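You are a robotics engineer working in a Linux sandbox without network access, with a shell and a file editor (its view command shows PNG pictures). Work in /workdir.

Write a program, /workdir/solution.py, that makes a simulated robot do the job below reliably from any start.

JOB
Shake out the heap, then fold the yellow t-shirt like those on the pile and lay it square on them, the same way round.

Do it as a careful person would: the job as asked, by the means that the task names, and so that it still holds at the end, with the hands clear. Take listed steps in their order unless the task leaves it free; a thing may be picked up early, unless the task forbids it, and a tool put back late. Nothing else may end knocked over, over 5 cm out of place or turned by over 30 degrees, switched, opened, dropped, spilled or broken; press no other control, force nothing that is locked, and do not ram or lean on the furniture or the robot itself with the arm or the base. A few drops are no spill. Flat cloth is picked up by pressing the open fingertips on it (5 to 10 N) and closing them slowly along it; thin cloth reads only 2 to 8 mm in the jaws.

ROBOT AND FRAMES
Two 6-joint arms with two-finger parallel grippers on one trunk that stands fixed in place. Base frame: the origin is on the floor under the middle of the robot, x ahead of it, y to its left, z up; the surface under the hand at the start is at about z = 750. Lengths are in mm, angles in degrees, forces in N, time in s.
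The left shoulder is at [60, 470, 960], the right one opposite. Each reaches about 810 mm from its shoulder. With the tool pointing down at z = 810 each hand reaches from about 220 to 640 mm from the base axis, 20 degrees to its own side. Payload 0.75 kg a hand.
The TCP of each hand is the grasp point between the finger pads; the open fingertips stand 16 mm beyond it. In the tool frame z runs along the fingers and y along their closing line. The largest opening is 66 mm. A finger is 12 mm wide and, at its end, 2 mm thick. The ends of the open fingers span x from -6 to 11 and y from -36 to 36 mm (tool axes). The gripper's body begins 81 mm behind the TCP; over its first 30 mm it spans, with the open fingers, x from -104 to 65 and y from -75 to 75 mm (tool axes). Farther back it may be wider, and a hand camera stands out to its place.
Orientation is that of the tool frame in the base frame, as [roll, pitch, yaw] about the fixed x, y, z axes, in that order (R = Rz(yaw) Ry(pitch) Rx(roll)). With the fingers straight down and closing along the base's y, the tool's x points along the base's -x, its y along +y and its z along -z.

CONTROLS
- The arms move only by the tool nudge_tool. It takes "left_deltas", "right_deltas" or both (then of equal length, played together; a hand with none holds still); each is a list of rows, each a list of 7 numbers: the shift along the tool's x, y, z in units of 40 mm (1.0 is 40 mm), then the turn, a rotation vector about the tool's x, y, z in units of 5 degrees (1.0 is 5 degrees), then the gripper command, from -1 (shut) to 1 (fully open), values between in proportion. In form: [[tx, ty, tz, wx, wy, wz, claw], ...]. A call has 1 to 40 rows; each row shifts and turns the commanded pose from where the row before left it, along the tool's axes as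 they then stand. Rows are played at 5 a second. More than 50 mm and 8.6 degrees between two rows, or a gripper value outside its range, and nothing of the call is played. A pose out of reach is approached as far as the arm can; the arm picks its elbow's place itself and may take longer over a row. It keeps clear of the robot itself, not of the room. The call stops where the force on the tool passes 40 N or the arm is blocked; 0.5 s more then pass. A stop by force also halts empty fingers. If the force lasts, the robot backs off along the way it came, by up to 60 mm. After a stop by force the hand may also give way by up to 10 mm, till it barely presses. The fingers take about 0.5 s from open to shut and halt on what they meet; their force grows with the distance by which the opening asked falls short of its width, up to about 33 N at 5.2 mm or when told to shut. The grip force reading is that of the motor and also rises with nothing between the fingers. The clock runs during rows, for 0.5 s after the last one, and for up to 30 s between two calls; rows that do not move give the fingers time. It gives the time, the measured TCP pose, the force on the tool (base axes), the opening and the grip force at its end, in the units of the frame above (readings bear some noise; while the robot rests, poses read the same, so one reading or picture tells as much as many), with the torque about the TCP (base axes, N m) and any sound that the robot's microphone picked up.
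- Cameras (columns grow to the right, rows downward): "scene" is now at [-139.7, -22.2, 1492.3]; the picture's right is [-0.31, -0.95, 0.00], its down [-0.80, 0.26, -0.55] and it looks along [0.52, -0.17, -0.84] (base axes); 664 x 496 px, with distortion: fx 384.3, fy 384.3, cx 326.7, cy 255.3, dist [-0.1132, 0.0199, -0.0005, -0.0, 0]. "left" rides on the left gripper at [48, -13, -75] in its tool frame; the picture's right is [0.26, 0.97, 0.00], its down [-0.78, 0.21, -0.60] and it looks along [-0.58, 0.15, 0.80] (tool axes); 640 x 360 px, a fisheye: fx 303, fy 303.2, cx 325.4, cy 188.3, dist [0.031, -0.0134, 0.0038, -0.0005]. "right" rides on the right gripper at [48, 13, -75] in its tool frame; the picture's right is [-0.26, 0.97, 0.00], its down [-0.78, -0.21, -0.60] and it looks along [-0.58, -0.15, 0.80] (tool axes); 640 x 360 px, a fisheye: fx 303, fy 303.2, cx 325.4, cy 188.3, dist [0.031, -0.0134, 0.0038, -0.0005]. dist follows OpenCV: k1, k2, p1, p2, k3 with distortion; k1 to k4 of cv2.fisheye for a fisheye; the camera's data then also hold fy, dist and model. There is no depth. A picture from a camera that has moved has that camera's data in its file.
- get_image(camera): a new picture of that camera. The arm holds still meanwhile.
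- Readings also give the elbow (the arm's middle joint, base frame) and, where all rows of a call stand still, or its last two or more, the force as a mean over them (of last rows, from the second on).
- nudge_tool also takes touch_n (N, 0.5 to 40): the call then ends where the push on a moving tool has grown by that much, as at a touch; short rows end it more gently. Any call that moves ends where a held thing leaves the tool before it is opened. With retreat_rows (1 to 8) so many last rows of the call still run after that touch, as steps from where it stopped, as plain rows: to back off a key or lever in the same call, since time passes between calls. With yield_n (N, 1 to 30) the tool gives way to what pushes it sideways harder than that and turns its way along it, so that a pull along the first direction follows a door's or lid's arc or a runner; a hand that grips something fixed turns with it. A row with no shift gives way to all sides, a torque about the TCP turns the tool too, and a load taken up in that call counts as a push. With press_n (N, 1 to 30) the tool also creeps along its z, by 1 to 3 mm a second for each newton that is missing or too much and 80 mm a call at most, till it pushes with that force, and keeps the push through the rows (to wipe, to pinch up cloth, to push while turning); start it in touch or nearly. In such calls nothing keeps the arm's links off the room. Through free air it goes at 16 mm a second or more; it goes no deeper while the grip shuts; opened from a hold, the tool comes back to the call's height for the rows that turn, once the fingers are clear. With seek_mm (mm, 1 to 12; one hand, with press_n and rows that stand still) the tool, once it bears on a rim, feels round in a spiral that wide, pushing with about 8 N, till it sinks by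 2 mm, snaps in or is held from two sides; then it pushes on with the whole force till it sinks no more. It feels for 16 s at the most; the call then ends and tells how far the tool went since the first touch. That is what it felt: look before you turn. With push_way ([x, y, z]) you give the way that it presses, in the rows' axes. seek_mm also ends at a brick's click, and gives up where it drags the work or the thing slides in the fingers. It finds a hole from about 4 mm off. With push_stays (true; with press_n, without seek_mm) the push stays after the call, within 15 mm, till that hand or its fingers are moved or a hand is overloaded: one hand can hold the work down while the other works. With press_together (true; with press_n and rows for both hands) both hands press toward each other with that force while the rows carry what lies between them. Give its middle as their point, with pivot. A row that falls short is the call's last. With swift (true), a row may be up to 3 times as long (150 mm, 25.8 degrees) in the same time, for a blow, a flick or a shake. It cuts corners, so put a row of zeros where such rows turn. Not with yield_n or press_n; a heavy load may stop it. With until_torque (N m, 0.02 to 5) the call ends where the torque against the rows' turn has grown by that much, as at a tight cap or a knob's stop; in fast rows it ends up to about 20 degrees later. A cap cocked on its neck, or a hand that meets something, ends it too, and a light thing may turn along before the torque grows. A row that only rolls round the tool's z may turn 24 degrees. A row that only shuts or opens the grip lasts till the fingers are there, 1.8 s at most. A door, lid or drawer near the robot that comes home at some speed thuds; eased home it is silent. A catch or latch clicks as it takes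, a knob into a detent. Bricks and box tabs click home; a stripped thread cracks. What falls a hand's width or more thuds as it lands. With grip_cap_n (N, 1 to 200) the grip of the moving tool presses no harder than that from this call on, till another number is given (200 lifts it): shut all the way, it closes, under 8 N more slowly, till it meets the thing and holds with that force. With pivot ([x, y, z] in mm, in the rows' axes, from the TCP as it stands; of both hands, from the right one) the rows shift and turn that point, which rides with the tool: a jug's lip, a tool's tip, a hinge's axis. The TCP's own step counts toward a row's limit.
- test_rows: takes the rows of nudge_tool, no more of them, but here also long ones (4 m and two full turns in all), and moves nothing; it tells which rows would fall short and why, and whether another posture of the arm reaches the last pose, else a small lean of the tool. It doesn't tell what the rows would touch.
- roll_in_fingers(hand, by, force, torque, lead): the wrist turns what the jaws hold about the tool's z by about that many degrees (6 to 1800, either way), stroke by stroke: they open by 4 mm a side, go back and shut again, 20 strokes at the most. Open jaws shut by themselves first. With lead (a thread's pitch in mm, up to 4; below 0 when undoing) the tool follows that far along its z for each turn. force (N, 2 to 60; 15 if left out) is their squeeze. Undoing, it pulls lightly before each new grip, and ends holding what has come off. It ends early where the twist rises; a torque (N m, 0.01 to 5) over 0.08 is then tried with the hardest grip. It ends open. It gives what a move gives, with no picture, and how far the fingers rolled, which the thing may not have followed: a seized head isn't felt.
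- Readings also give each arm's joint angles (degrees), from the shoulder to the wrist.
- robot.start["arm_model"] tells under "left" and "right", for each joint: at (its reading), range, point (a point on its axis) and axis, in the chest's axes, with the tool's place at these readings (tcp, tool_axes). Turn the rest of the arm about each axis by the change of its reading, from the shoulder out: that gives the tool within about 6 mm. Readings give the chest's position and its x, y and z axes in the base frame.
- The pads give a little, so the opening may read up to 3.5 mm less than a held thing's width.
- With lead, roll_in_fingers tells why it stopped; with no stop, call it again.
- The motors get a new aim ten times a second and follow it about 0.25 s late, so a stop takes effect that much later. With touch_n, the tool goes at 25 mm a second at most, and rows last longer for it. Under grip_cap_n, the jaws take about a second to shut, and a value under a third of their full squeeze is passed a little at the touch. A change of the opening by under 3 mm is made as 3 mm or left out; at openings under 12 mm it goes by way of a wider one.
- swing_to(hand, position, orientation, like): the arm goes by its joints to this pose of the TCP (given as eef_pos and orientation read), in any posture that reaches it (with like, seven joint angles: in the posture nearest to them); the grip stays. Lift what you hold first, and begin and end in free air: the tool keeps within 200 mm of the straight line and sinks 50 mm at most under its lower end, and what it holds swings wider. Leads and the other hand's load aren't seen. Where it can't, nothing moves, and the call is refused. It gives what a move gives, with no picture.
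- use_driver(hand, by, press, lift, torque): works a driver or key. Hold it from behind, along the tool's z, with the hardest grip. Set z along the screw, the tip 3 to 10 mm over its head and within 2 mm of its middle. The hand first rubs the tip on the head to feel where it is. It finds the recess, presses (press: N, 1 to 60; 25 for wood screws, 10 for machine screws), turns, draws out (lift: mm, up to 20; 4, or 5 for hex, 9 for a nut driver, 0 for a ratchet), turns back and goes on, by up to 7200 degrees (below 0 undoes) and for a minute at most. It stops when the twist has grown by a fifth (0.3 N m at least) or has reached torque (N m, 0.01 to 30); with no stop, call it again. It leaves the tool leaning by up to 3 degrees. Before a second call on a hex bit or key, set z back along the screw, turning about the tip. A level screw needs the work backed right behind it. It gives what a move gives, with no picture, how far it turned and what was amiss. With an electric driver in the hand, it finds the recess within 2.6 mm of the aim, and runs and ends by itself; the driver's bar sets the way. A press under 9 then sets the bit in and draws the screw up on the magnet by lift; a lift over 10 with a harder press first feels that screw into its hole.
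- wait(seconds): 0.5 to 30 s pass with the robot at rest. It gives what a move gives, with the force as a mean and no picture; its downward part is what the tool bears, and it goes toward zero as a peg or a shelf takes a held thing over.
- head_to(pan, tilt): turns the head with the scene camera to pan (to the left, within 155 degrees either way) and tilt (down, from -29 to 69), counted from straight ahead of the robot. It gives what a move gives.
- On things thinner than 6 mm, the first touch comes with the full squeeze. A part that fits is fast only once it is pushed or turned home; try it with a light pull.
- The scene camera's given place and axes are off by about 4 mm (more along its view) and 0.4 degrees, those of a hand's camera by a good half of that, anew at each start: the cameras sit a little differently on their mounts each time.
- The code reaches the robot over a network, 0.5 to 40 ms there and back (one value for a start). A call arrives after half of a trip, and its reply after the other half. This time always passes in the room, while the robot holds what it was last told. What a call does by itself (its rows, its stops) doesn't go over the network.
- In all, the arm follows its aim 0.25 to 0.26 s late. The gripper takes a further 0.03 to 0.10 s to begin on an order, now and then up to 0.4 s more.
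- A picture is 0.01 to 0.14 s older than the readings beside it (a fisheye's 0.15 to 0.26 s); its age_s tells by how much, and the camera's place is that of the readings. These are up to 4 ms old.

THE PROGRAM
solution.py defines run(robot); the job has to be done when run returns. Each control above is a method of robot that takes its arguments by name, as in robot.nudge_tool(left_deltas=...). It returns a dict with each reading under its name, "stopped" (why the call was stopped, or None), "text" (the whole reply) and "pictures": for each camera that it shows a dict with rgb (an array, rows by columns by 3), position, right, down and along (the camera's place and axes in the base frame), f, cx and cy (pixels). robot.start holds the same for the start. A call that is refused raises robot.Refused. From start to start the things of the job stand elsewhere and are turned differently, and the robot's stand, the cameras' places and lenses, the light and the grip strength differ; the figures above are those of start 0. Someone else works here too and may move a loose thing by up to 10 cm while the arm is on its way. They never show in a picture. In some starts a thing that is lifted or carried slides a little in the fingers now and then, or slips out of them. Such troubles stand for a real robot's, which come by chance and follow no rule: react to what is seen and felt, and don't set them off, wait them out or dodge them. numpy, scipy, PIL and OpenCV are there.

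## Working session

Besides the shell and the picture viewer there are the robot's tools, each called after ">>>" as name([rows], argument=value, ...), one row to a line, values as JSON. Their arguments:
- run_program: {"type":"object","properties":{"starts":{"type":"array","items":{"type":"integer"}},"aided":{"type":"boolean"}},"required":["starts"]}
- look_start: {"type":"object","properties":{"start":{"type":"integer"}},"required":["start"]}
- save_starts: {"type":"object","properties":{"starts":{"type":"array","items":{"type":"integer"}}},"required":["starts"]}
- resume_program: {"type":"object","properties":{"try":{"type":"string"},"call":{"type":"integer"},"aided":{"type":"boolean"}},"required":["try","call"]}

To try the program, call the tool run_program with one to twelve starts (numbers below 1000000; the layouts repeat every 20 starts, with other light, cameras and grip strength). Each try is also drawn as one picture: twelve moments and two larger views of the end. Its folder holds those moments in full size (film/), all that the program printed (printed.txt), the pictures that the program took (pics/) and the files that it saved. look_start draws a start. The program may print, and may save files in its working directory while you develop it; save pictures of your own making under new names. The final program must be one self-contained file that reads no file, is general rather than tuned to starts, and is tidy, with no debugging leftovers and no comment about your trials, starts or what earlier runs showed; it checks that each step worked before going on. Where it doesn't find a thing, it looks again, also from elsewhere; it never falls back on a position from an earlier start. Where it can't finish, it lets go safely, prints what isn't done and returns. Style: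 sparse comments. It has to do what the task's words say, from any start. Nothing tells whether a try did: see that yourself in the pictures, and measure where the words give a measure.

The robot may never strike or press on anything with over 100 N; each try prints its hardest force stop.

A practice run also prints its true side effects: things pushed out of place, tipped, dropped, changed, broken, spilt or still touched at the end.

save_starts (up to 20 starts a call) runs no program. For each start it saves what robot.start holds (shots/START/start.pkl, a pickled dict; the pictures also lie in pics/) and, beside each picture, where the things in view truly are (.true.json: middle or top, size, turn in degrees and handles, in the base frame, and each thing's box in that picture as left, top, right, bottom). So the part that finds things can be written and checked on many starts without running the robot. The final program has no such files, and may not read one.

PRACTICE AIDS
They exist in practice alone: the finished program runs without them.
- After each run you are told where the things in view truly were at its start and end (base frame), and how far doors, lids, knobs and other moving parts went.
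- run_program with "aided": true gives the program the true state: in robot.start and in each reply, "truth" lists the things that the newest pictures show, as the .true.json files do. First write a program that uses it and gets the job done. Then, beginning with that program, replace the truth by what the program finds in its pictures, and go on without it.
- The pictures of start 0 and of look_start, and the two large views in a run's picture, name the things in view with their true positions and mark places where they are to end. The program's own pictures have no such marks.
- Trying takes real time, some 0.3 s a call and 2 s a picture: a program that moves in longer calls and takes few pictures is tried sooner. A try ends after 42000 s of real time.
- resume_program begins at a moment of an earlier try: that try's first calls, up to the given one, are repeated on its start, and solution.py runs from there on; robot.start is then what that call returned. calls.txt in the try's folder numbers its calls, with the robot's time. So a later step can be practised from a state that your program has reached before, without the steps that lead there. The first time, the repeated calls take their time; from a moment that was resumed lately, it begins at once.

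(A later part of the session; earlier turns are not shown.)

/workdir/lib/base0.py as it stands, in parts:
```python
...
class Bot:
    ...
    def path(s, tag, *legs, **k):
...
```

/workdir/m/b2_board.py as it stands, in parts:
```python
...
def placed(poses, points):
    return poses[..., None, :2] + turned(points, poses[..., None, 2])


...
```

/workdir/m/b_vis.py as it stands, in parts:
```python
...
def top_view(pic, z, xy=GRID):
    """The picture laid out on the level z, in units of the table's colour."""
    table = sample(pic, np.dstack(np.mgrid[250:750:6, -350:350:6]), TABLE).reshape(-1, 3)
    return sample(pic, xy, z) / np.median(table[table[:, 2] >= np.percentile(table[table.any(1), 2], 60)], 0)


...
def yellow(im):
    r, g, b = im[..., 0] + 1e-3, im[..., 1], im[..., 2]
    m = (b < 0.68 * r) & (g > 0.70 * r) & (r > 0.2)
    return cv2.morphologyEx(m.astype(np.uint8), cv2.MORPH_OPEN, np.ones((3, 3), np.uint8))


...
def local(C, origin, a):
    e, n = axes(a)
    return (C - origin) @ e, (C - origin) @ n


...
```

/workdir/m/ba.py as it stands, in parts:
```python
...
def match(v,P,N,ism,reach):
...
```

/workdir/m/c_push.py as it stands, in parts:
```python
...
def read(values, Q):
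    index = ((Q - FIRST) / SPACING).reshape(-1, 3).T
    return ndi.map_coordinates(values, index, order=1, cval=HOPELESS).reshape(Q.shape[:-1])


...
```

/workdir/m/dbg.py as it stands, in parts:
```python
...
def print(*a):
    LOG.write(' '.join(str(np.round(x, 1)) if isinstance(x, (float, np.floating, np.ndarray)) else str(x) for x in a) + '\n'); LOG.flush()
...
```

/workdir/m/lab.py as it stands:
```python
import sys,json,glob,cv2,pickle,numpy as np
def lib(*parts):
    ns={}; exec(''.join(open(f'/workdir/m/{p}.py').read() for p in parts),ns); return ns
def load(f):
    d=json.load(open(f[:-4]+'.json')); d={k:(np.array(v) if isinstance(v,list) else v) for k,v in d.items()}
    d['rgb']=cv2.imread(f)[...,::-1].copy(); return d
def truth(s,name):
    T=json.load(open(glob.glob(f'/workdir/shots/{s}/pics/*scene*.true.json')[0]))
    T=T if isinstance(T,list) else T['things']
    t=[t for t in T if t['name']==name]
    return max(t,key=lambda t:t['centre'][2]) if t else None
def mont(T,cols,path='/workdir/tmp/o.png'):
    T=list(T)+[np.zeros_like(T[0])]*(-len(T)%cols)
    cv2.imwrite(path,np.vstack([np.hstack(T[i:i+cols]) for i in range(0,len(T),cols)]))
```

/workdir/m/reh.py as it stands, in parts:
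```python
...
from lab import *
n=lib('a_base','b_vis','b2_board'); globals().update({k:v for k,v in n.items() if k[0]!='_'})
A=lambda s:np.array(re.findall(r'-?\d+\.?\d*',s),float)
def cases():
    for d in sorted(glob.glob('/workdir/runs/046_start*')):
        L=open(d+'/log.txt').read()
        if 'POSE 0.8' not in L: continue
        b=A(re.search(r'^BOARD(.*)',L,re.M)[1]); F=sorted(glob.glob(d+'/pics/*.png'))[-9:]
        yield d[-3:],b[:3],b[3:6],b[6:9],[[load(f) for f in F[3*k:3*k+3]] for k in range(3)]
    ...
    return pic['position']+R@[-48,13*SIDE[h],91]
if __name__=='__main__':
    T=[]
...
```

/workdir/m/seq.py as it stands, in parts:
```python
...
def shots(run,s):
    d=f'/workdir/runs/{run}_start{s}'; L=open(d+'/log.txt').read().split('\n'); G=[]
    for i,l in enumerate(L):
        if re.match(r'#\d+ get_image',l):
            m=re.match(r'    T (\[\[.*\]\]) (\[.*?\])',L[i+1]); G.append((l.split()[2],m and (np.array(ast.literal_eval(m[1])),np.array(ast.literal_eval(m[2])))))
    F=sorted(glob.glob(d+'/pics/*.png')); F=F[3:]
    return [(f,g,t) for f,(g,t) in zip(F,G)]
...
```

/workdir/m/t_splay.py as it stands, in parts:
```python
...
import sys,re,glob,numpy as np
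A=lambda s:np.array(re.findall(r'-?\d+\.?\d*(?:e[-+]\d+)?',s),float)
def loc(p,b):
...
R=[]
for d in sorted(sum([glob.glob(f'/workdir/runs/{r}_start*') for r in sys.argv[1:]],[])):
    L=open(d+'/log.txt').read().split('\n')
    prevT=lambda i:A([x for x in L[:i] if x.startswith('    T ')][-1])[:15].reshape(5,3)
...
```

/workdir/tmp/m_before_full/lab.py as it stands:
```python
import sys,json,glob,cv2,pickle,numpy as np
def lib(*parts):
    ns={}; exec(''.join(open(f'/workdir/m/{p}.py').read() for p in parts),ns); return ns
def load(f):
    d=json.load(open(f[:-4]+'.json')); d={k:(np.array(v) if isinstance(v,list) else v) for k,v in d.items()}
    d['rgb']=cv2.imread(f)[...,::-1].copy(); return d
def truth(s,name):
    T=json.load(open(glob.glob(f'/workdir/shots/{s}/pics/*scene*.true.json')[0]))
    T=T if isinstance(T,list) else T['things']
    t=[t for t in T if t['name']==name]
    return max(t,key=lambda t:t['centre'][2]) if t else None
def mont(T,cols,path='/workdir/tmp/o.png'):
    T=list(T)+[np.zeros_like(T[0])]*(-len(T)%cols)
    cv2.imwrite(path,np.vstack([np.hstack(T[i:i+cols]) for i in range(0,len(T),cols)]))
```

View /workdir/tmp/o.png

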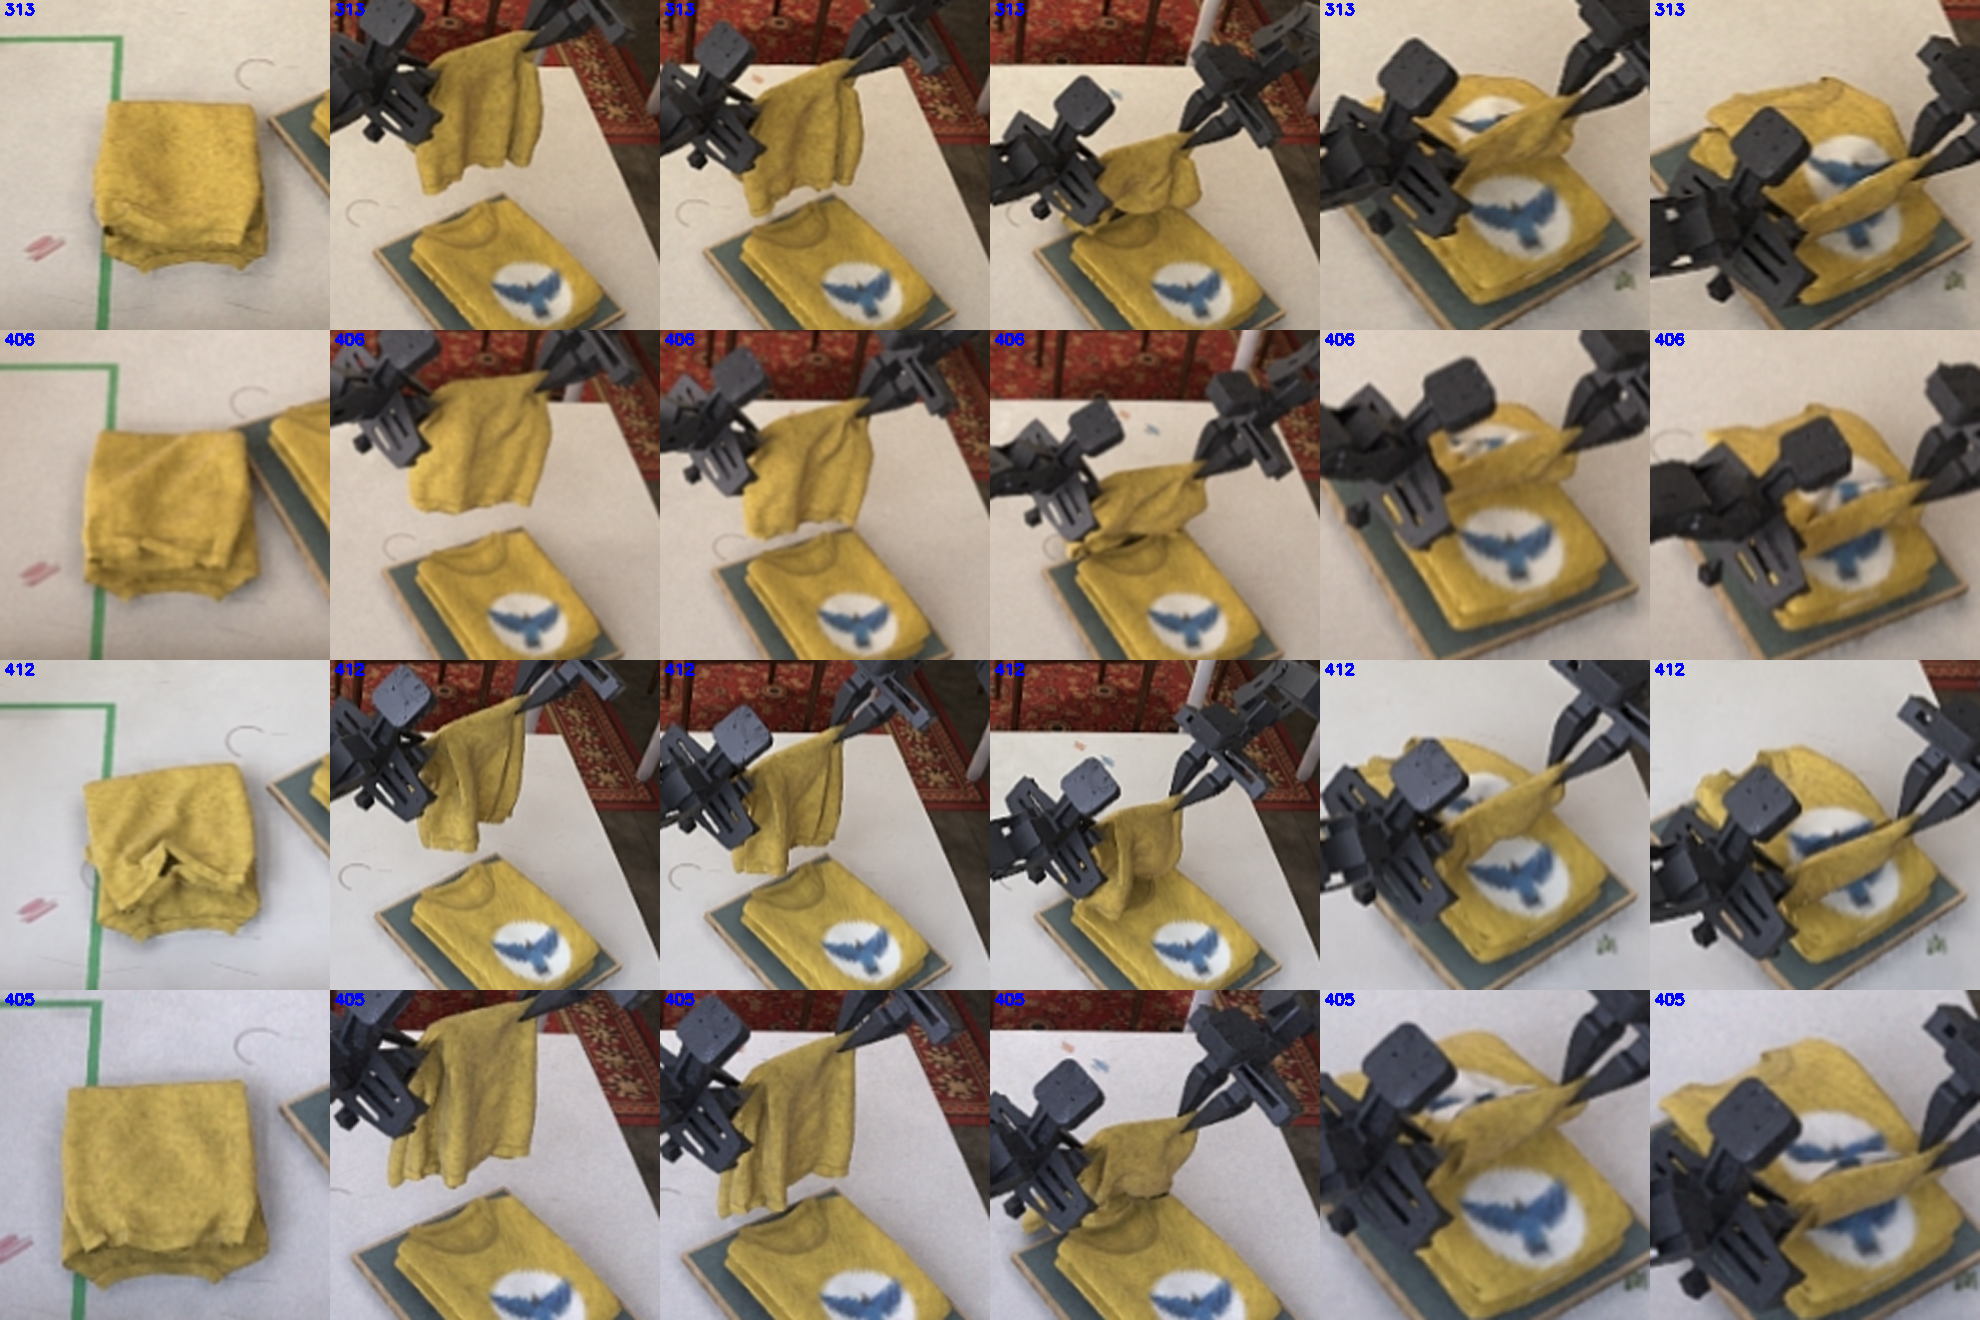

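```bash
cd /workdir; cat > m/t_hang.py <<'E'
import sys,re; sys.path.insert(0,'/workdir/m')
from lab import *
n=lib('a_base','b_vis','b2_board'); globals().update({k:v for k,v in n.items() if k[0]!='_'})
A=lambda s:np.array(re.findall(r'-?\d+\.?\d*(?:e[-+]\d+)?',s),float)
def hangs(*runs):
  for d in sorted(sum([glob.glob(f'/workdir/runs/{r}_start*') for r in runs],[])):
    L=open(d+'/log.txt').read().split('\n'); F=sorted(glob.glob(d+'/pics/*.png'),key=lambda f:int(f.split('/')[-1].split('_')[0]))[3:]; k=-1; idx={}
    for i,l in enumerate(L):
        if re.match(r'#\d+ get_image',l): k+=1; idx[i]=k
    for i,l in enumerate(L):
        if not l.startswith('packet'): continue
        bl=[x for x in L[:i] if x.startswith('board')][-1]; b=A(bl.split('true')[1]); est=A(bl.split('true')[0]); T=[]; lk=None
        for j in range(i+1,len(L)):
            if L[j].startswith('    T '): T.append((A(L[j])[:15].reshape(5,3),F[idx[max(q for q in idx if q<j)]]))
            if L[j].startswith('looks'): lk=A(L[j]); break
            if L[j].startswith('packet'): break
        if lk is None or len(T)<6: continue
        lo=lambda t:np.column_stack([*local(t[:,:2],b[:2],b[2]),t[:,2]])
        if abs(lo(T[5][0])[4,1])>70 or abs(lo(T[5][0])[4,1]-lk[11])>30: continue
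        yield d[-12:].replace('_start',' '),est,b,[lo(t) for t,_ in T],[f for _,f in T]
def upright(pic,b,u=132):
    V,Z=np.meshgrid(np.arange(170,-171,-2.),np.arange(1060,770,-2.)); xy=placed(b,np.dstack([0*V+u,V]))
    return top_view(pic,Z,xy),V,Z
if __name__=='__main__':
    T=[];R=[]
    for name,est,b,P,F in hangs('044','047'):
        im,V,Z=upright(load(F[0]),est); m=yellow(im); lab=ndi.label(m*(Z>830))[0]; m=lab==max(lab[60,95],1)
        edge=lambda z0,z1,s:np.median([(s*V[r][m[r]]).max() for r in range(len(Z)) if z0<=Z[r,0]<=z1 and m[r].any()] or [np.nan])*s
        low=np.where(m,Z,2000).min(0); bot=np.median(low[abs(V[0])<50]); 
        band=m&(Z<low[None]+30); mid=(V[band].max()+V[band].min())/2
        row=[P[0][4,1],P[5][4,1],(P[5][0,1]+P[5][1,1])/2,edge(900,940,-1),edge(870,900,-1),edge(850,880,1),mid,bot,np.median(low[(V[0]>20)&(V[0]<60)])-np.median(low[(V[0]<-20)&(V[0]>-60)]),b[2],name[:3]=='044']; R.append(row)
        o=(im[...,::-1]*190).clip(0,255).astype(np.uint8).copy(); o[m&~ndi.binary_erosion(m)]=(0,0,255); o=cv2.resize(o,None,fx=1.45,fy=1.45); cv2.putText(o,name+' %d'%row[1],(4,14),0,.5,(255,0,0),2); T.append(o)
    R=np.array(R,float); o=np.argsort(R[:,1]); mont([T[i] for i in o],8); ok=np.isfinite(R).all(1); R=R[ok]; print(len(R),ok.size)
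    names='neckH neckE hemE r920 r885 l865 mid bot slope head old'.split(); print(dict(zip(names,np.corrcoef(R.T)[1].round(2).tolist()))); print(R.mean(0).round(),R.std(0).round())
    for cols in ([10],[0,10],[3,10],[3,9,10],[4,9,10],[5,10],[6,10],[6,9,10],[3,5,9,10],[3,7,9,10],[3,5,7,9,10],[3,5,7,8,9,10]):
        X=np.column_stack([R[:,cols],np.ones(len(R))]); w=np.linalg.lstsq(X,R[:,1],rcond=None)[0]; H=np.diag(X@np.linalg.pinv(X))
        print([names[c] for c in cols],w.round(2),'loo sd',((R[:,1]-X@w)/(1-H)).std().round(1))
E
python3 m/t_hang.py
```

```text
39 39
{'neckH': 0.79, 'neckE': 1.0, 'hemE': 0.13, 'r920': 0.03, 'r885': -0.0, 'l865': -0.19, 'mid': -0.15, 'bot': -0.16, 'slope': 0.33, 'head': 0.24, 'old': 0.53}
[   0.    8.   -7. -117. -128.   71.  -26.  834.    1.   22.    1.] [17. 24. 14. 16. 19. 17. 15.  5. 12. 10.  0.]
['old'] [ 27.31 -11.29] loo sd 21.2
['neckH', 'old'] [ 0.94 16.54 -3.91] loo sd 13.9
['r920', 'old'] [ -0.13  28.2  -27.07] loo sd 21.6
['r920', 'head', 'old'] [  0.1    0.73  27.24 -15.28] loo sd 21.0
['r885', 'head', 'old'] [ 0.16  0.82 27.31 -8.62] loo sd 20.8
['l865', 'old'] [-0.23 27.01  5.15] loo sd 21.5
['mid', 'old'] [ -0.28  27.71 -18.88] loo sd 21.4
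['mid', 'head', 'old'] [ -0.05   0.6   27.9  -26.12] loo sd 21.0
['r920', 'l865', 'head', 'old'] [ 0.13 -0.13  0.66 26.78 -0.39] loo sd 21.4
['r920', 'bot', 'head', 'old'] [ 9.000e-02  5.100e-01  7.600e-01  2.955e+01 -4.405e+02] loo sd 21.3
['r920', 'l865', 'bot', 'head', 'old'] [ 1.3000e-01 -1.6000e-01  6.0000e-01  6.8000e-01  2.9420e+01 -5.0168e+02] loo sd 21.7
['r920', 'l865', 'bot', 'slope', 'head', 'old'] [ 4.0000e-02 -1.0000e-01  5.1000e-01  4.2000e-01  4.3000e-01  2.9020e+01
 -4.3511e+02] loo sd 21.5
```

View /workdir/tmp/o.png

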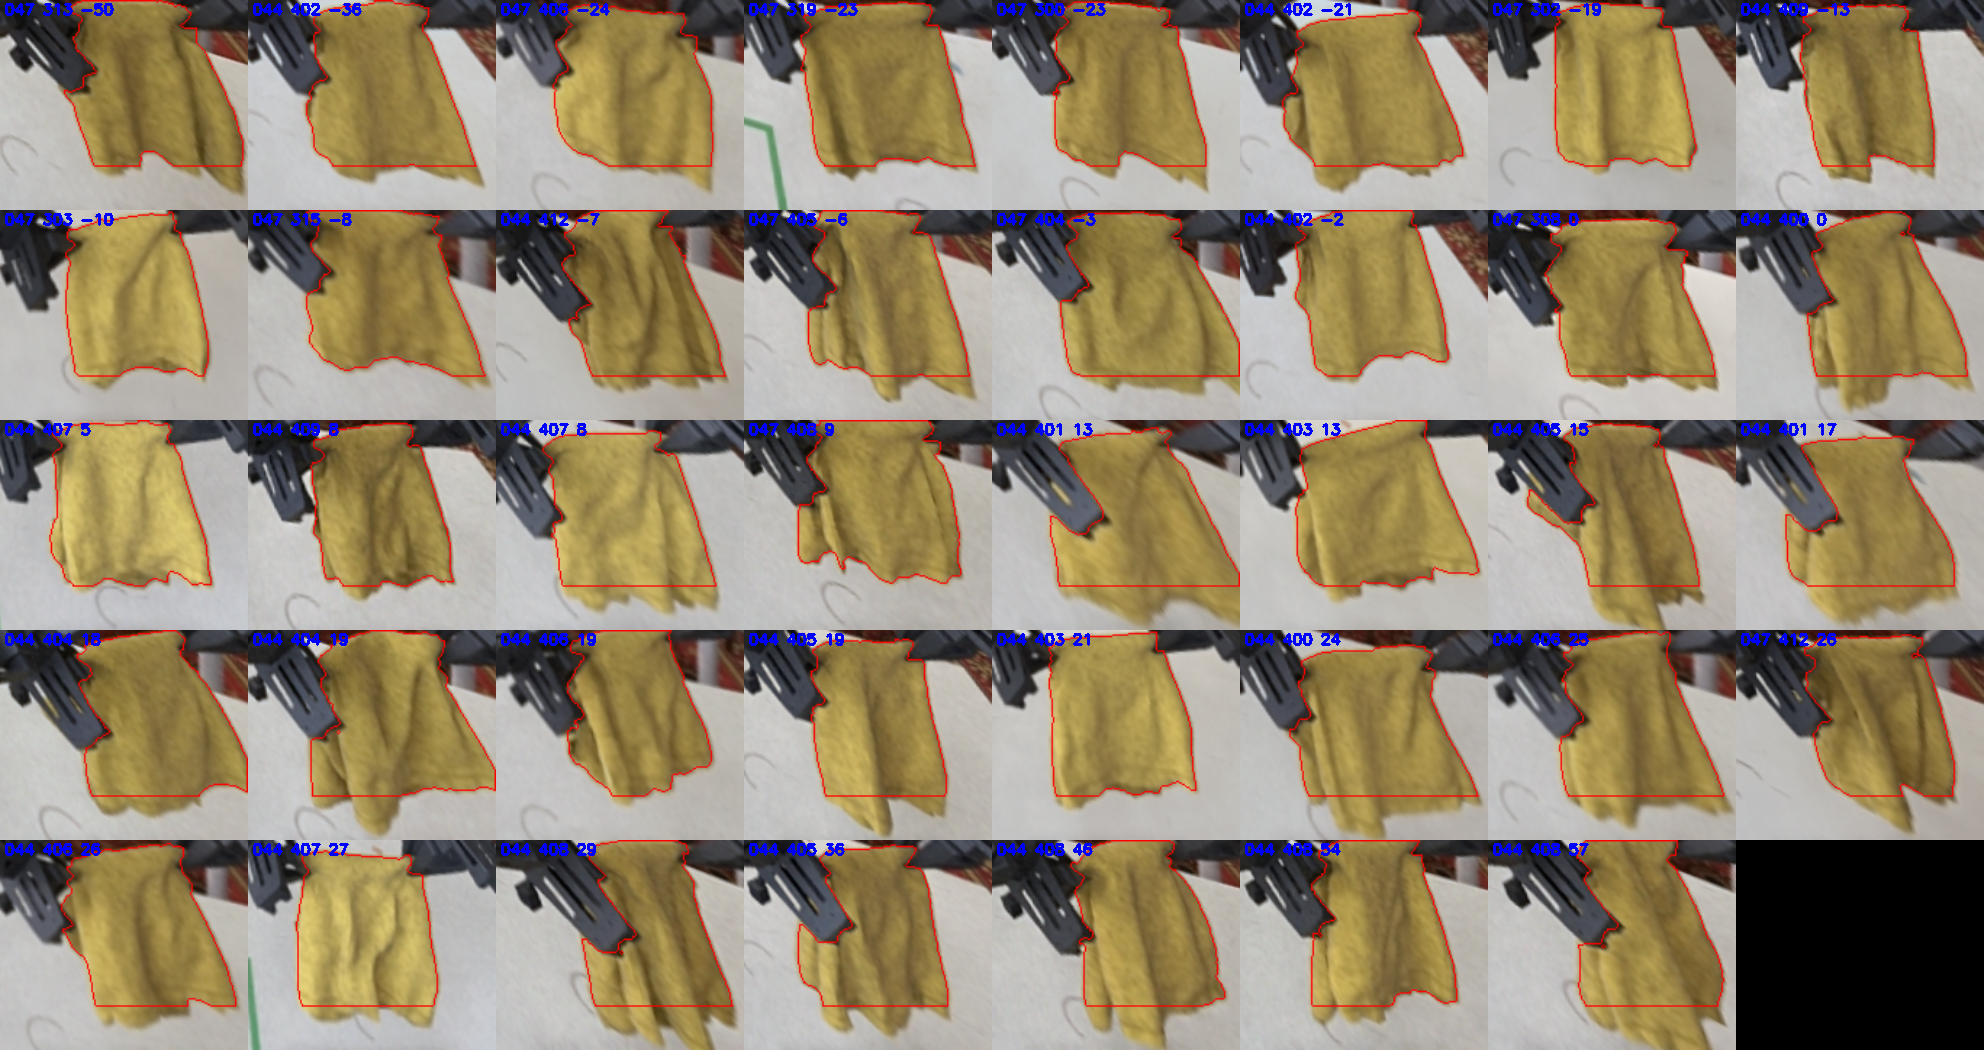

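```bash
cd /workdir; ls; ls m; cat m/dbg.py; cat m/build.py; wc -l m/*.py
```

```text
lib
m
pics
runs
shots
solution.py
start0
tmp
a_base.py
a_base_043.bak
all.py
b2_board.py
b2_board_043.bak
b_vis.py
b_vis_039.bak
b_vis_042.bak
b_vis_043.bak
ba.py
build.py
c_push.py
c_push_036.bak
c_push_037.bak
c_push_039.bak
c_push_042.bak
c_push_new.bak
d_job.py
d_job_029.bak
d_job_032.bak
d_job_034.bak
d_job_036.bak
d_job_037.bak
d_job_039.bak
d_job_042.bak
d_job_043.bak
d_job_044.bak
dbg.py
dry.py
dry6.py
dry7.py
dry8.py
dry9.py
fake.py
final_045.py
hang.py
hang2.py
lab.py
lay.py
pic.py
r_fold.py
r_probe.py
r_push.py
r_push2.py
r_t5.py
raw.py
reg.py
reh.py
res.py
res2.py
seq.py
shot.py
sk.py
solution_039.bak
spr.py
st.py
stages.py
strokes.py
t5.py
t_back.py
t_board.py
t_board2.py
t_board3.py
t_f1.py
t_fl.py
t_flat.py
t_hang.py
t_lag.py
t_land.py
t_lean.py
t_plan.py
t_reg.py
t_rel.py
t_splay.py
t_spr.py
t_table.py
t_tilt.py
t_tip.py
t_top.py
t_tw.py
tail.py
tv.py
x10.py
x11.py
x12.py
x13.py
x6.py
x7.py
x8.py
x9.py

# ---------------------------------------------------------------- development only
import time, sys, traceback
LOG = open('log.txt', 'w')
def print(*a):
    LOG.write(' '.join(str(np.round(x, 1)) if isinstance(x, (float, np.floating, np.ndarray)) else str(x) for x in a) + '\n'); LOG.flush()
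KNOWN = ('clock', 'left_', 'right_', 'chest', 'head pan', 'left joints allow', 'right joints allow')
class Spy:
    def __init__(s, robot):
        s.r = robot; s.start = robot.start; s.Refused = robot.Refused; s.n = 0; s.truth = robot.start.get('truth'); s.arms = None
    def __getattr__(s, name):
        def call(**k):
            f = sys._getframe(1); tags = []
            while f and f.f_code.co_name != 'run':
                if f.f_code.co_name not in ('move', 'picture', '<dictcomp>', '<listcomp>', 'call'): tags.append(f.f_code.co_name)
                if isinstance(f.f_locals.get('self'), Arms): s.arms = f.f_locals['self']
                f = f.f_back
            t = time.time(); r = getattr(s.r, name)(**k); s.n += name != 'get_image' or 1
            if r.get('truth') and (name != 'get_image' or k['camera'] == 'scene'): s.truth = r['truth']
            print(f'#{s.n}', name, '<'.join(tags[:3]) + ('.' + k['camera'][0] if name == 'get_image' else ''), 'dt %.0f' % (time.time() - t), time.strftime('%H:%M'), 'clock', r.get('clock'), 'stop', r.get('stopped'))
            for l in r['text'].split('\n'):
                if not l.startswith(KNOWN) and l != 'taken': print('    TEXT', l)
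            for h in HANDS:
                if h + '_deltas' not in k and k.get('hand') != h or 'left_eef_pos' not in r: continue
                R = Rot.from_euler('xyz', r[h + '_orientation'], degrees=True).as_matrix(); p = r[h + '_eef_pos'] + TIP * R[:, 2]
                print('   ', h[0], p.round().astype(int).tolist(), 'lag', (p - s.arms.aim[h][0]).round().astype(int).tolist(), 'F', np.round(r[h + '_contact_force']).astype(int).tolist(), 'w', r[h + '_gripper_width'], 'q', np.round(r[h + '_joint angles'][4:]).astype(int).tolist())
            if name == 'get_image' and k['camera'] == 'scene':
                for t in r.get('truth', []) or []:
                    if t.get('name') == 't-shirt': print('    T', np.array(t['own_corners'], int).tolist(), t['neck'], t['lies_open'], t['top_z'], '| c', t['centre'], np.array(t['corners'], int).tolist())
            return r
        return call
    def lie(s, last):
        if not V.get('lie'): return False
        if last == 'hem': V['n'] = V.get('n', 0) + 1
        if V.get('n') == 2: V['lie'] = False
        return V.get('n') == 1
    def thing(s, name):
        return max((t for t in s.truth if t['name'] == name), key=lambda t: t['centre'][2])
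    def true(s, name):
        if not any(t['name'] == name for t in s.truth or []): return None
        t = s.thing(name)
        return np.array([*t['centre'][:2], wrap(t['yaw'] + 90)])

def inspect(job):
    job.arms.picture()
    for t in job.robot.truth or []:
        if 'yaw' in t and 'shirt' in t['name']: print('END', t['name'], t['centre'], t['yaw'])

V = {'once': 1}; LIE = (); ORDER = [0, 1, 2, 3, 4, 5, 6, 7, 8, 9, 11, 12]
HOMES = [(400,-417),(457,-375),(427,-331),(419,-434),(455,-352),(435,-306),(497,-311),(371,-382),(467,-337),(382,-352),(624,-95),(423,-391),(418,-234),(470,-339),(382,-438),(484,-300),(493,-348),(407,-327),(503,-329),(401,-466)]
def layout(robot):
    t = robot.true('shirt board')
    return None if t is None else int(np.argmin(np.linalg.norm(np.array(HOMES) - t[:2], axis=1) + 0 * t[2]))
def choose(robot):
    s = layout(robot)
    k = ORDER.index(s) if s in ORDER else 0
    V.update(lie=s in LIE, rel=k % 3, w=(50, 36)[k // 3 % 2])
    print('variant', s, V)
import sys
parts=['a_base','b_vis','b2_board','c_push','d_job']
T=[open(f'/workdir/m/{p}.py').read() for p in parts]
if sys.argv[1]=='final':
    s='\n'.join(l for l in ''.join(T).split('\n') if not l.endswith('#D'))
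else:
    s=''.join(T[:-1])+open('/workdir/m/dbg.py').read()+T[-1]+''.join('\n'+open(f).read() for f in sys.argv[2:])
open('/workdir/solution.py','w').write(s)
   237 m/a_base.py
     9 m/all.py
   118 m/b2_board.py
   272 m/b_vis.py
    56 m/ba.py
     8 m/build.py
   143 m/c_push.py
   546 m/d_job.py
    58 m/dbg.py
    35 m/dry.py
    19 m/dry6.py
    20 m/dry7.py
    19 m/dry8.py
    19 m/dry9.py
    23 m/fake.py
  1246 m/final_045.py
    28 m/hang.py
    26 m/hang2.py
    14 m/lab.py
     8 m/lay.py
    21 m/pic.py
   106 m/r_fold.py
    14 m/r_probe.py
    18 m/r_push.py
    34 m/r_push2.py
     8 m/r_t5.py
    15 m/raw.py
    45 m/reg.py
    24 m/reh.py
    38 m/res.py
    15 m/res2.py
    29 m/seq.py
    13 m/shot.py
    18 m/sk.py
    23 m/spr.py
    13 m/st.py
    18 m/stages.py
    20 m/strokes.py
    20 m/t5.py
    11 m/t_back.py
    16 m/t_board.py
    11 m/t_board2.py
    17 m/t_board3.py
    13 m/t_f1.py
    12 m/t_fl.py
    15 m/t_flat.py
    37 m/t_hang.py
    20 m/t_lag.py
    23 m/t_land.py
    17 m/t_lean.py
    29 m/t_plan.py
    21 m/t_reg.py
    20 m/t_rel.py
    33 m/t_splay.py
    21 m/t_spr.py
    15 m/t_table.py
    20 m/t_tilt.py
    26 m/t_tip.py
    24 m/t_top.py
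    13 m/t_tw.py
    15 m/tail.py
    15 m/tv.py
   135 m/x10.py
   133 m/x11.py
    33 m/x12.py
    23 m/x13.py
   106 m/x6.py
   105 m/x7.py
    81 m/x8.py
   130 m/x9.py
  4586 total
```

```bash
cd /workdir; cat m/a_base.py
```

```text
"""Shakes out a heaped t-shirt, folds it and lays it on the pile."""
import re

import cv2
import numpy as np
from scipy import ndimage as ndi
from scipy.optimize import least_squares
from scipy.spatial.transform import Rotation as Rot

TABLE, PILE_TOP = 750, 804
HANDS = ('left', 'right')
SIDE = {'left': 1, 'right': -1}
SHOULDER = {h: np.array([60., 470 * SIDE[h], 960]) for h in HANDS}
TIP, WRIST = 16, 216
HAND_BODY = np.array([[x, s * y, -97] for x, y in ((-104, 25), (-30, 75), (30, 75), (65, 25)) for s in (-1, 1)])


class Trouble(Exception):
    pass


# ---------------------------------------------------------------- geometry

def dirv(a):
    return np.array([np.cos(np.radians(a)), np.sin(np.radians(a))])


def axes(a):
    return dirv(a), dirv(a + 90)


def heading(v):
    return np.degrees(np.arctan2(v[1], v[0]))


def wrap(a, period=360):
    return (a + period / 2) % period - period / 2


def turned(v, a):
    c, s = np.cos(np.radians(a)), np.sin(np.radians(a))
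    return np.stack([c * v[..., 0] - s * v[..., 1], s * v[..., 0] + c * v[..., 1]], -1)


def v3(xy, z=0):
    return np.array([xy[0], xy[1], z], float)


def rot(axis, deg):
    return Rot.from_rotvec(np.asarray(axis, float) * np.radians(deg)).as_matrix()


def blend(R0, R1, f):
    return Rot.from_rotvec(Rot.from_matrix(R1 @ R0.T).as_rotvec() * f).as_matrix() @ R0


def tool(a, pitch, side=0):
    """Fingers leaning toward heading a and closing across it, then tipped sideways."""
    return rot(v3(dirv(a)), side) @ rot([0, 0, 1], a) @ rot([0, -1, 0], pitch) @ np.diag([-1., 1, -1])


def sideways(h, a, tilt, roll):
    """Fingers leaning in from the hand's own side of an axis a; they close across that axis at roll 0 and 180."""
    return tool(a - SIDE[h] * 90, tilt) @ rot([0, 0, 1], SIDE[h] * (90 - roll))


def dipped(R, inward, deg):
    """R tipped so that its outer fingertip sinks and the inner one rises."""
    axis = np.cross(R[:, 1] * np.sign(R[:2, 1] @ inward), [0, 0, 1])
    return rot(axis / np.linalg.norm(axis), deg) @ R


def radial(h, p):
    return heading(np.asarray(p)[:2] - SHOULDER[h][:2])


def reachable(h, p, R):
    """Whether fingertip poses are clear of the joints' limits, the straight wrist and the robot's platform."""
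    z = R[..., 2]
    w = p - WRIST * z - SHOULDER[h]
    d = np.linalg.norm(w, axis=-1)
    turn, rise = np.arctan2(w[..., 1], w[..., 0]), np.arcsin(w[..., 2] / d)
    bend = np.arccos(np.minimum(d / 606, 1))
    fore = np.stack([np.cos(rise - bend) * np.cos(turn), np.cos(rise - bend) * np.sin(turn), np.sin(rise - bend)], -1)
    across = np.stack([-np.sin(turn), np.cos(turn), 0 * turn], -1)
    hinge = np.cross(fore, z)
    pitch = np.degrees(np.arccos((fore * z).sum(-1).clip(-1, 1)))
    twist = np.degrees(np.arctan2((z * across).sum(-1), (hinge * across).sum(-1)))
    roll = np.degrees(np.arctan2((hinge * R[..., 0]).sum(-1), (hinge * R[..., 1]).sum(-1)))
    body = np.asarray(p)[..., None, :] + HAND_BODY @ np.swapaxes(R, -1, -2)
    clear = ((body[..., 0] > 188) | (body[..., 2] > 860)).all(-1) & ((w[..., 0] > 160) | (w[..., 2] > -70))
    return ((d < 596) & (d > 170) & (np.degrees(rise + bend) > 11) & (pitch > 12) & (pitch < 120)
            & (abs(twist) < np.minimum(3.2 * pitch, 130)) & (abs(roll) < 168) & clear)


LEANS = np.array([np.eye(3)] + [rot(v3(dirv(a)), t) for t in range(2, 72, 2) for a in range(0, 360, 10)])


def fit(h, p, R, opening=None):
    """The reachable pose at p, or just short of it, whose orientation is nearest to R."""
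    for short in range(0, 46, 3):
        q = np.array(p, float) - v3(short * dirv(radial(h, p)))
        ok = reachable(h, q, LEANS @ R)
        if ok.any():
            if short: print('SHORT', h, short, np.array(p, float))  #D
            return q, LEANS[ok.argmax()] @ R, opening
    raise Trouble('a place is out of reach')


def distance(h, p):
    return np.linalg.norm(np.asarray(p)[..., :2] - SHOULDER[h][:2], axis=-1)


def outward(h, p, pitch=0, opening=None):
    """A pose at p that leans away from the shoulder, by pitch if the arm can."""
    options = np.array([tool(radial(h, p), t) for t in sorted(range(75), key=lambda t: abs(t - pitch))])
    return fit(h, p, options[reachable(h, np.array(p, float), options).argmax()], opening)


# ---------------------------------------------------------------- arms

class Arms:
    """Moves the fingertips through poses (place, orientation, opening) in the base frame."""

    def __init__(self, robot):
        self.robot, self.state = robot, robot.start
        self.aim = {h: self.pose(h) for h in HANDS}
        self.opening = {h: self.width(h) for h in HANDS}
        self.adrift = set()

    def pose(self, h):
        R = Rot.from_euler('xyz', self.state[h + '_orientation'], degrees=True).as_matrix()
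        return self.state[h + '_eef_pos'] + TIP * R[:, 2], R

    def lag(self, h):
        return self.pose(h)[0] - self.aim[h][0]

    def width(self, h):
        return self.state[h + '_gripper_width']

    def picture(self, camera='scene'):
        return self.robot.get_image(camera=camera)['pictures'][camera]

    def steps(self, h, goal, count):
        (p0, R0), (p1, R1, opening) = self.aim[h], goal
        w0, w1 = self.opening[h], self.opening[h] if opening is None else opening
        for k in np.arange(1, count + 1) / count:
            (p, R), after = self.aim[h], (p0 + k * (p1 - p0), blend(R0, R1, k))
            self.aim[h], self.opening[h] = after, w0 + k * (w1 - w0)
            shift = R.T @ (after[0] - p - TIP * (after[1][:, 2] - R[:, 2]))
            turn = np.degrees(Rot.from_matrix(R.T @ after[1]).as_rotvec())
            row = [*(shift / 40).tolist(), *(turn / 5).tolist(), float(np.clip(self.opening[h] / 33 - 1, -1, 1))]
            yield row, (*after, self.opening[h])

    def move(self, *legs, swift=False, touching=False, **feel):
        """A leg gives each hand a pose or a function for one, and may give its least 'rows' or its longest 'step'."""
        used = [h for h in HANDS if any(h in leg for leg in legs)]
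        plan, scale = {h: [] for h in used}, 3 if swift else 1
        for leg in legs:
            goals = {h: leg.get(h, (*self.aim[h], None)) for h in used}
            goals = {h: g(self, h) if callable(g) else g for h, g in goals.items()}
            count = leg.get('rows', 1)
            for h, (p, R, _) in goals.items():
                p0, R0 = self.aim[h]
                way = np.linalg.norm(p - p0 - TIP * (R[:, 2] - R0[:, 2]))
                turn = np.degrees(Rot.from_matrix(R0.T @ R).magnitude())
                count = max(count, way / leg.get('step', 46 * scale), turn / (8.3 * scale))
            for h in used:
                plan[h] += self.steps(h, goals[h], int(np.ceil(count - 1e-6)))
        for i in range(0, len(plan[used[0]]), 40):
            rows = {h + '_deltas': [row for row, _ in plan[h][i:i + 40]] for h in used}
            self.state = self.robot.nudge_tool(swift=swift, **rows, **feel)
            stop = self.state['stopped'] or ''
            short = re.search(r'out of reach.*?row (\d+).*?short by ([\d.]+)', self.state['text'])
            if not stop and not short:
                continue
            done = i + int((re.findall(r'in row (\d+)', stop) or [short[1] if short else 1])[0]) - 1
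            for h in used:
                self.aim[h], self.opening[h] = self.pose(h), plan[h][done][1][2]
            self.adrift.update(used)
            if touching and stop:
                return
            if stop and 'left the tool' not in stop or short and float(short[2]) > 45:
                raise Trouble(stop or 'a move fell short')
            rest = [{h: plan[h][k][1] for h in used} for k in range(done + bool(short), len(plan[used[0]]))]
            return rest and self.move(*rest, swift=swift, touching=touching, **feel)

    def holds(self, h):
        return self.opening[h] == 0 and self.width(h) > 0.6

    def softness(self, h):
        """Millimetres the hand yields upward per newton."""
        return 0.35 + 1.0 * (max(0, distance(h, self.aim[h][0]) - 400) / 300) ** 2

    def press(self, hands, force=10):
        for _ in range(10):
            missing = {h: force - max(self.state[h + '_contact_force'][2], 2) for h in hands}
            down = {h: v3(-0.25 * dirv(radial(h, self.aim[h][0])), -1) for h in hands}
            leg = {h: by(down[h] * (f + 1) * self.softness(h)) for h, f in missing.items() if f > 2}
            if not leg:
                return
            self.move(leg, touching=True)
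        raise Trouble('the fingers found nothing to press on')

    def park(self, hands=HANDS):
        rest = {h: (np.array([290., SIDE[h] * 500, 1030]), tool(-SIDE[h] * 10, 0), 46) for h in hands}
        for h in sorted(self.adrift & set(hands)):
            p, R, _ = rest[h]
            try:
                self.state = self.robot.swing_to(
                    hand=h, position=(p - TIP * R[:, 2]).tolist(), like=[0, 0, 0, 95, 0, 85, 0],
                    orientation=Rot.from_matrix(R).as_euler('xyz', degrees=True).tolist())
            except self.robot.Refused:
                continue
            self.aim[h] = p, R
            self.adrift.remove(h)
        self.move(rest, swift=True)

    def withdraw(self, hands=HANDS):
        """Lets go and parks; a hand that is held up tries again after the other one."""
        self.move(each(by((0, 0, 4), 32), hands, rows=2), touching=True)
        for h in [*hands, *hands]:
            if self.aim[h][0][2] < 870:
                self.move({h: by(v3(-20 * dirv(radial(h, self.aim[h][0])), 90), back=40)}, touching=True)
        self.park(hands)


def by(shift=(0, 0, 0), opening=None, back=0):
    def goal(arms, h):
        p, R = arms.aim[h]
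        return fit(h, p + shift - back * R[:, 2], R, opening)
    return goal


def each(goal, hands=HANDS, **options):
    return dict({h: goal for h in hands}, **options)
```

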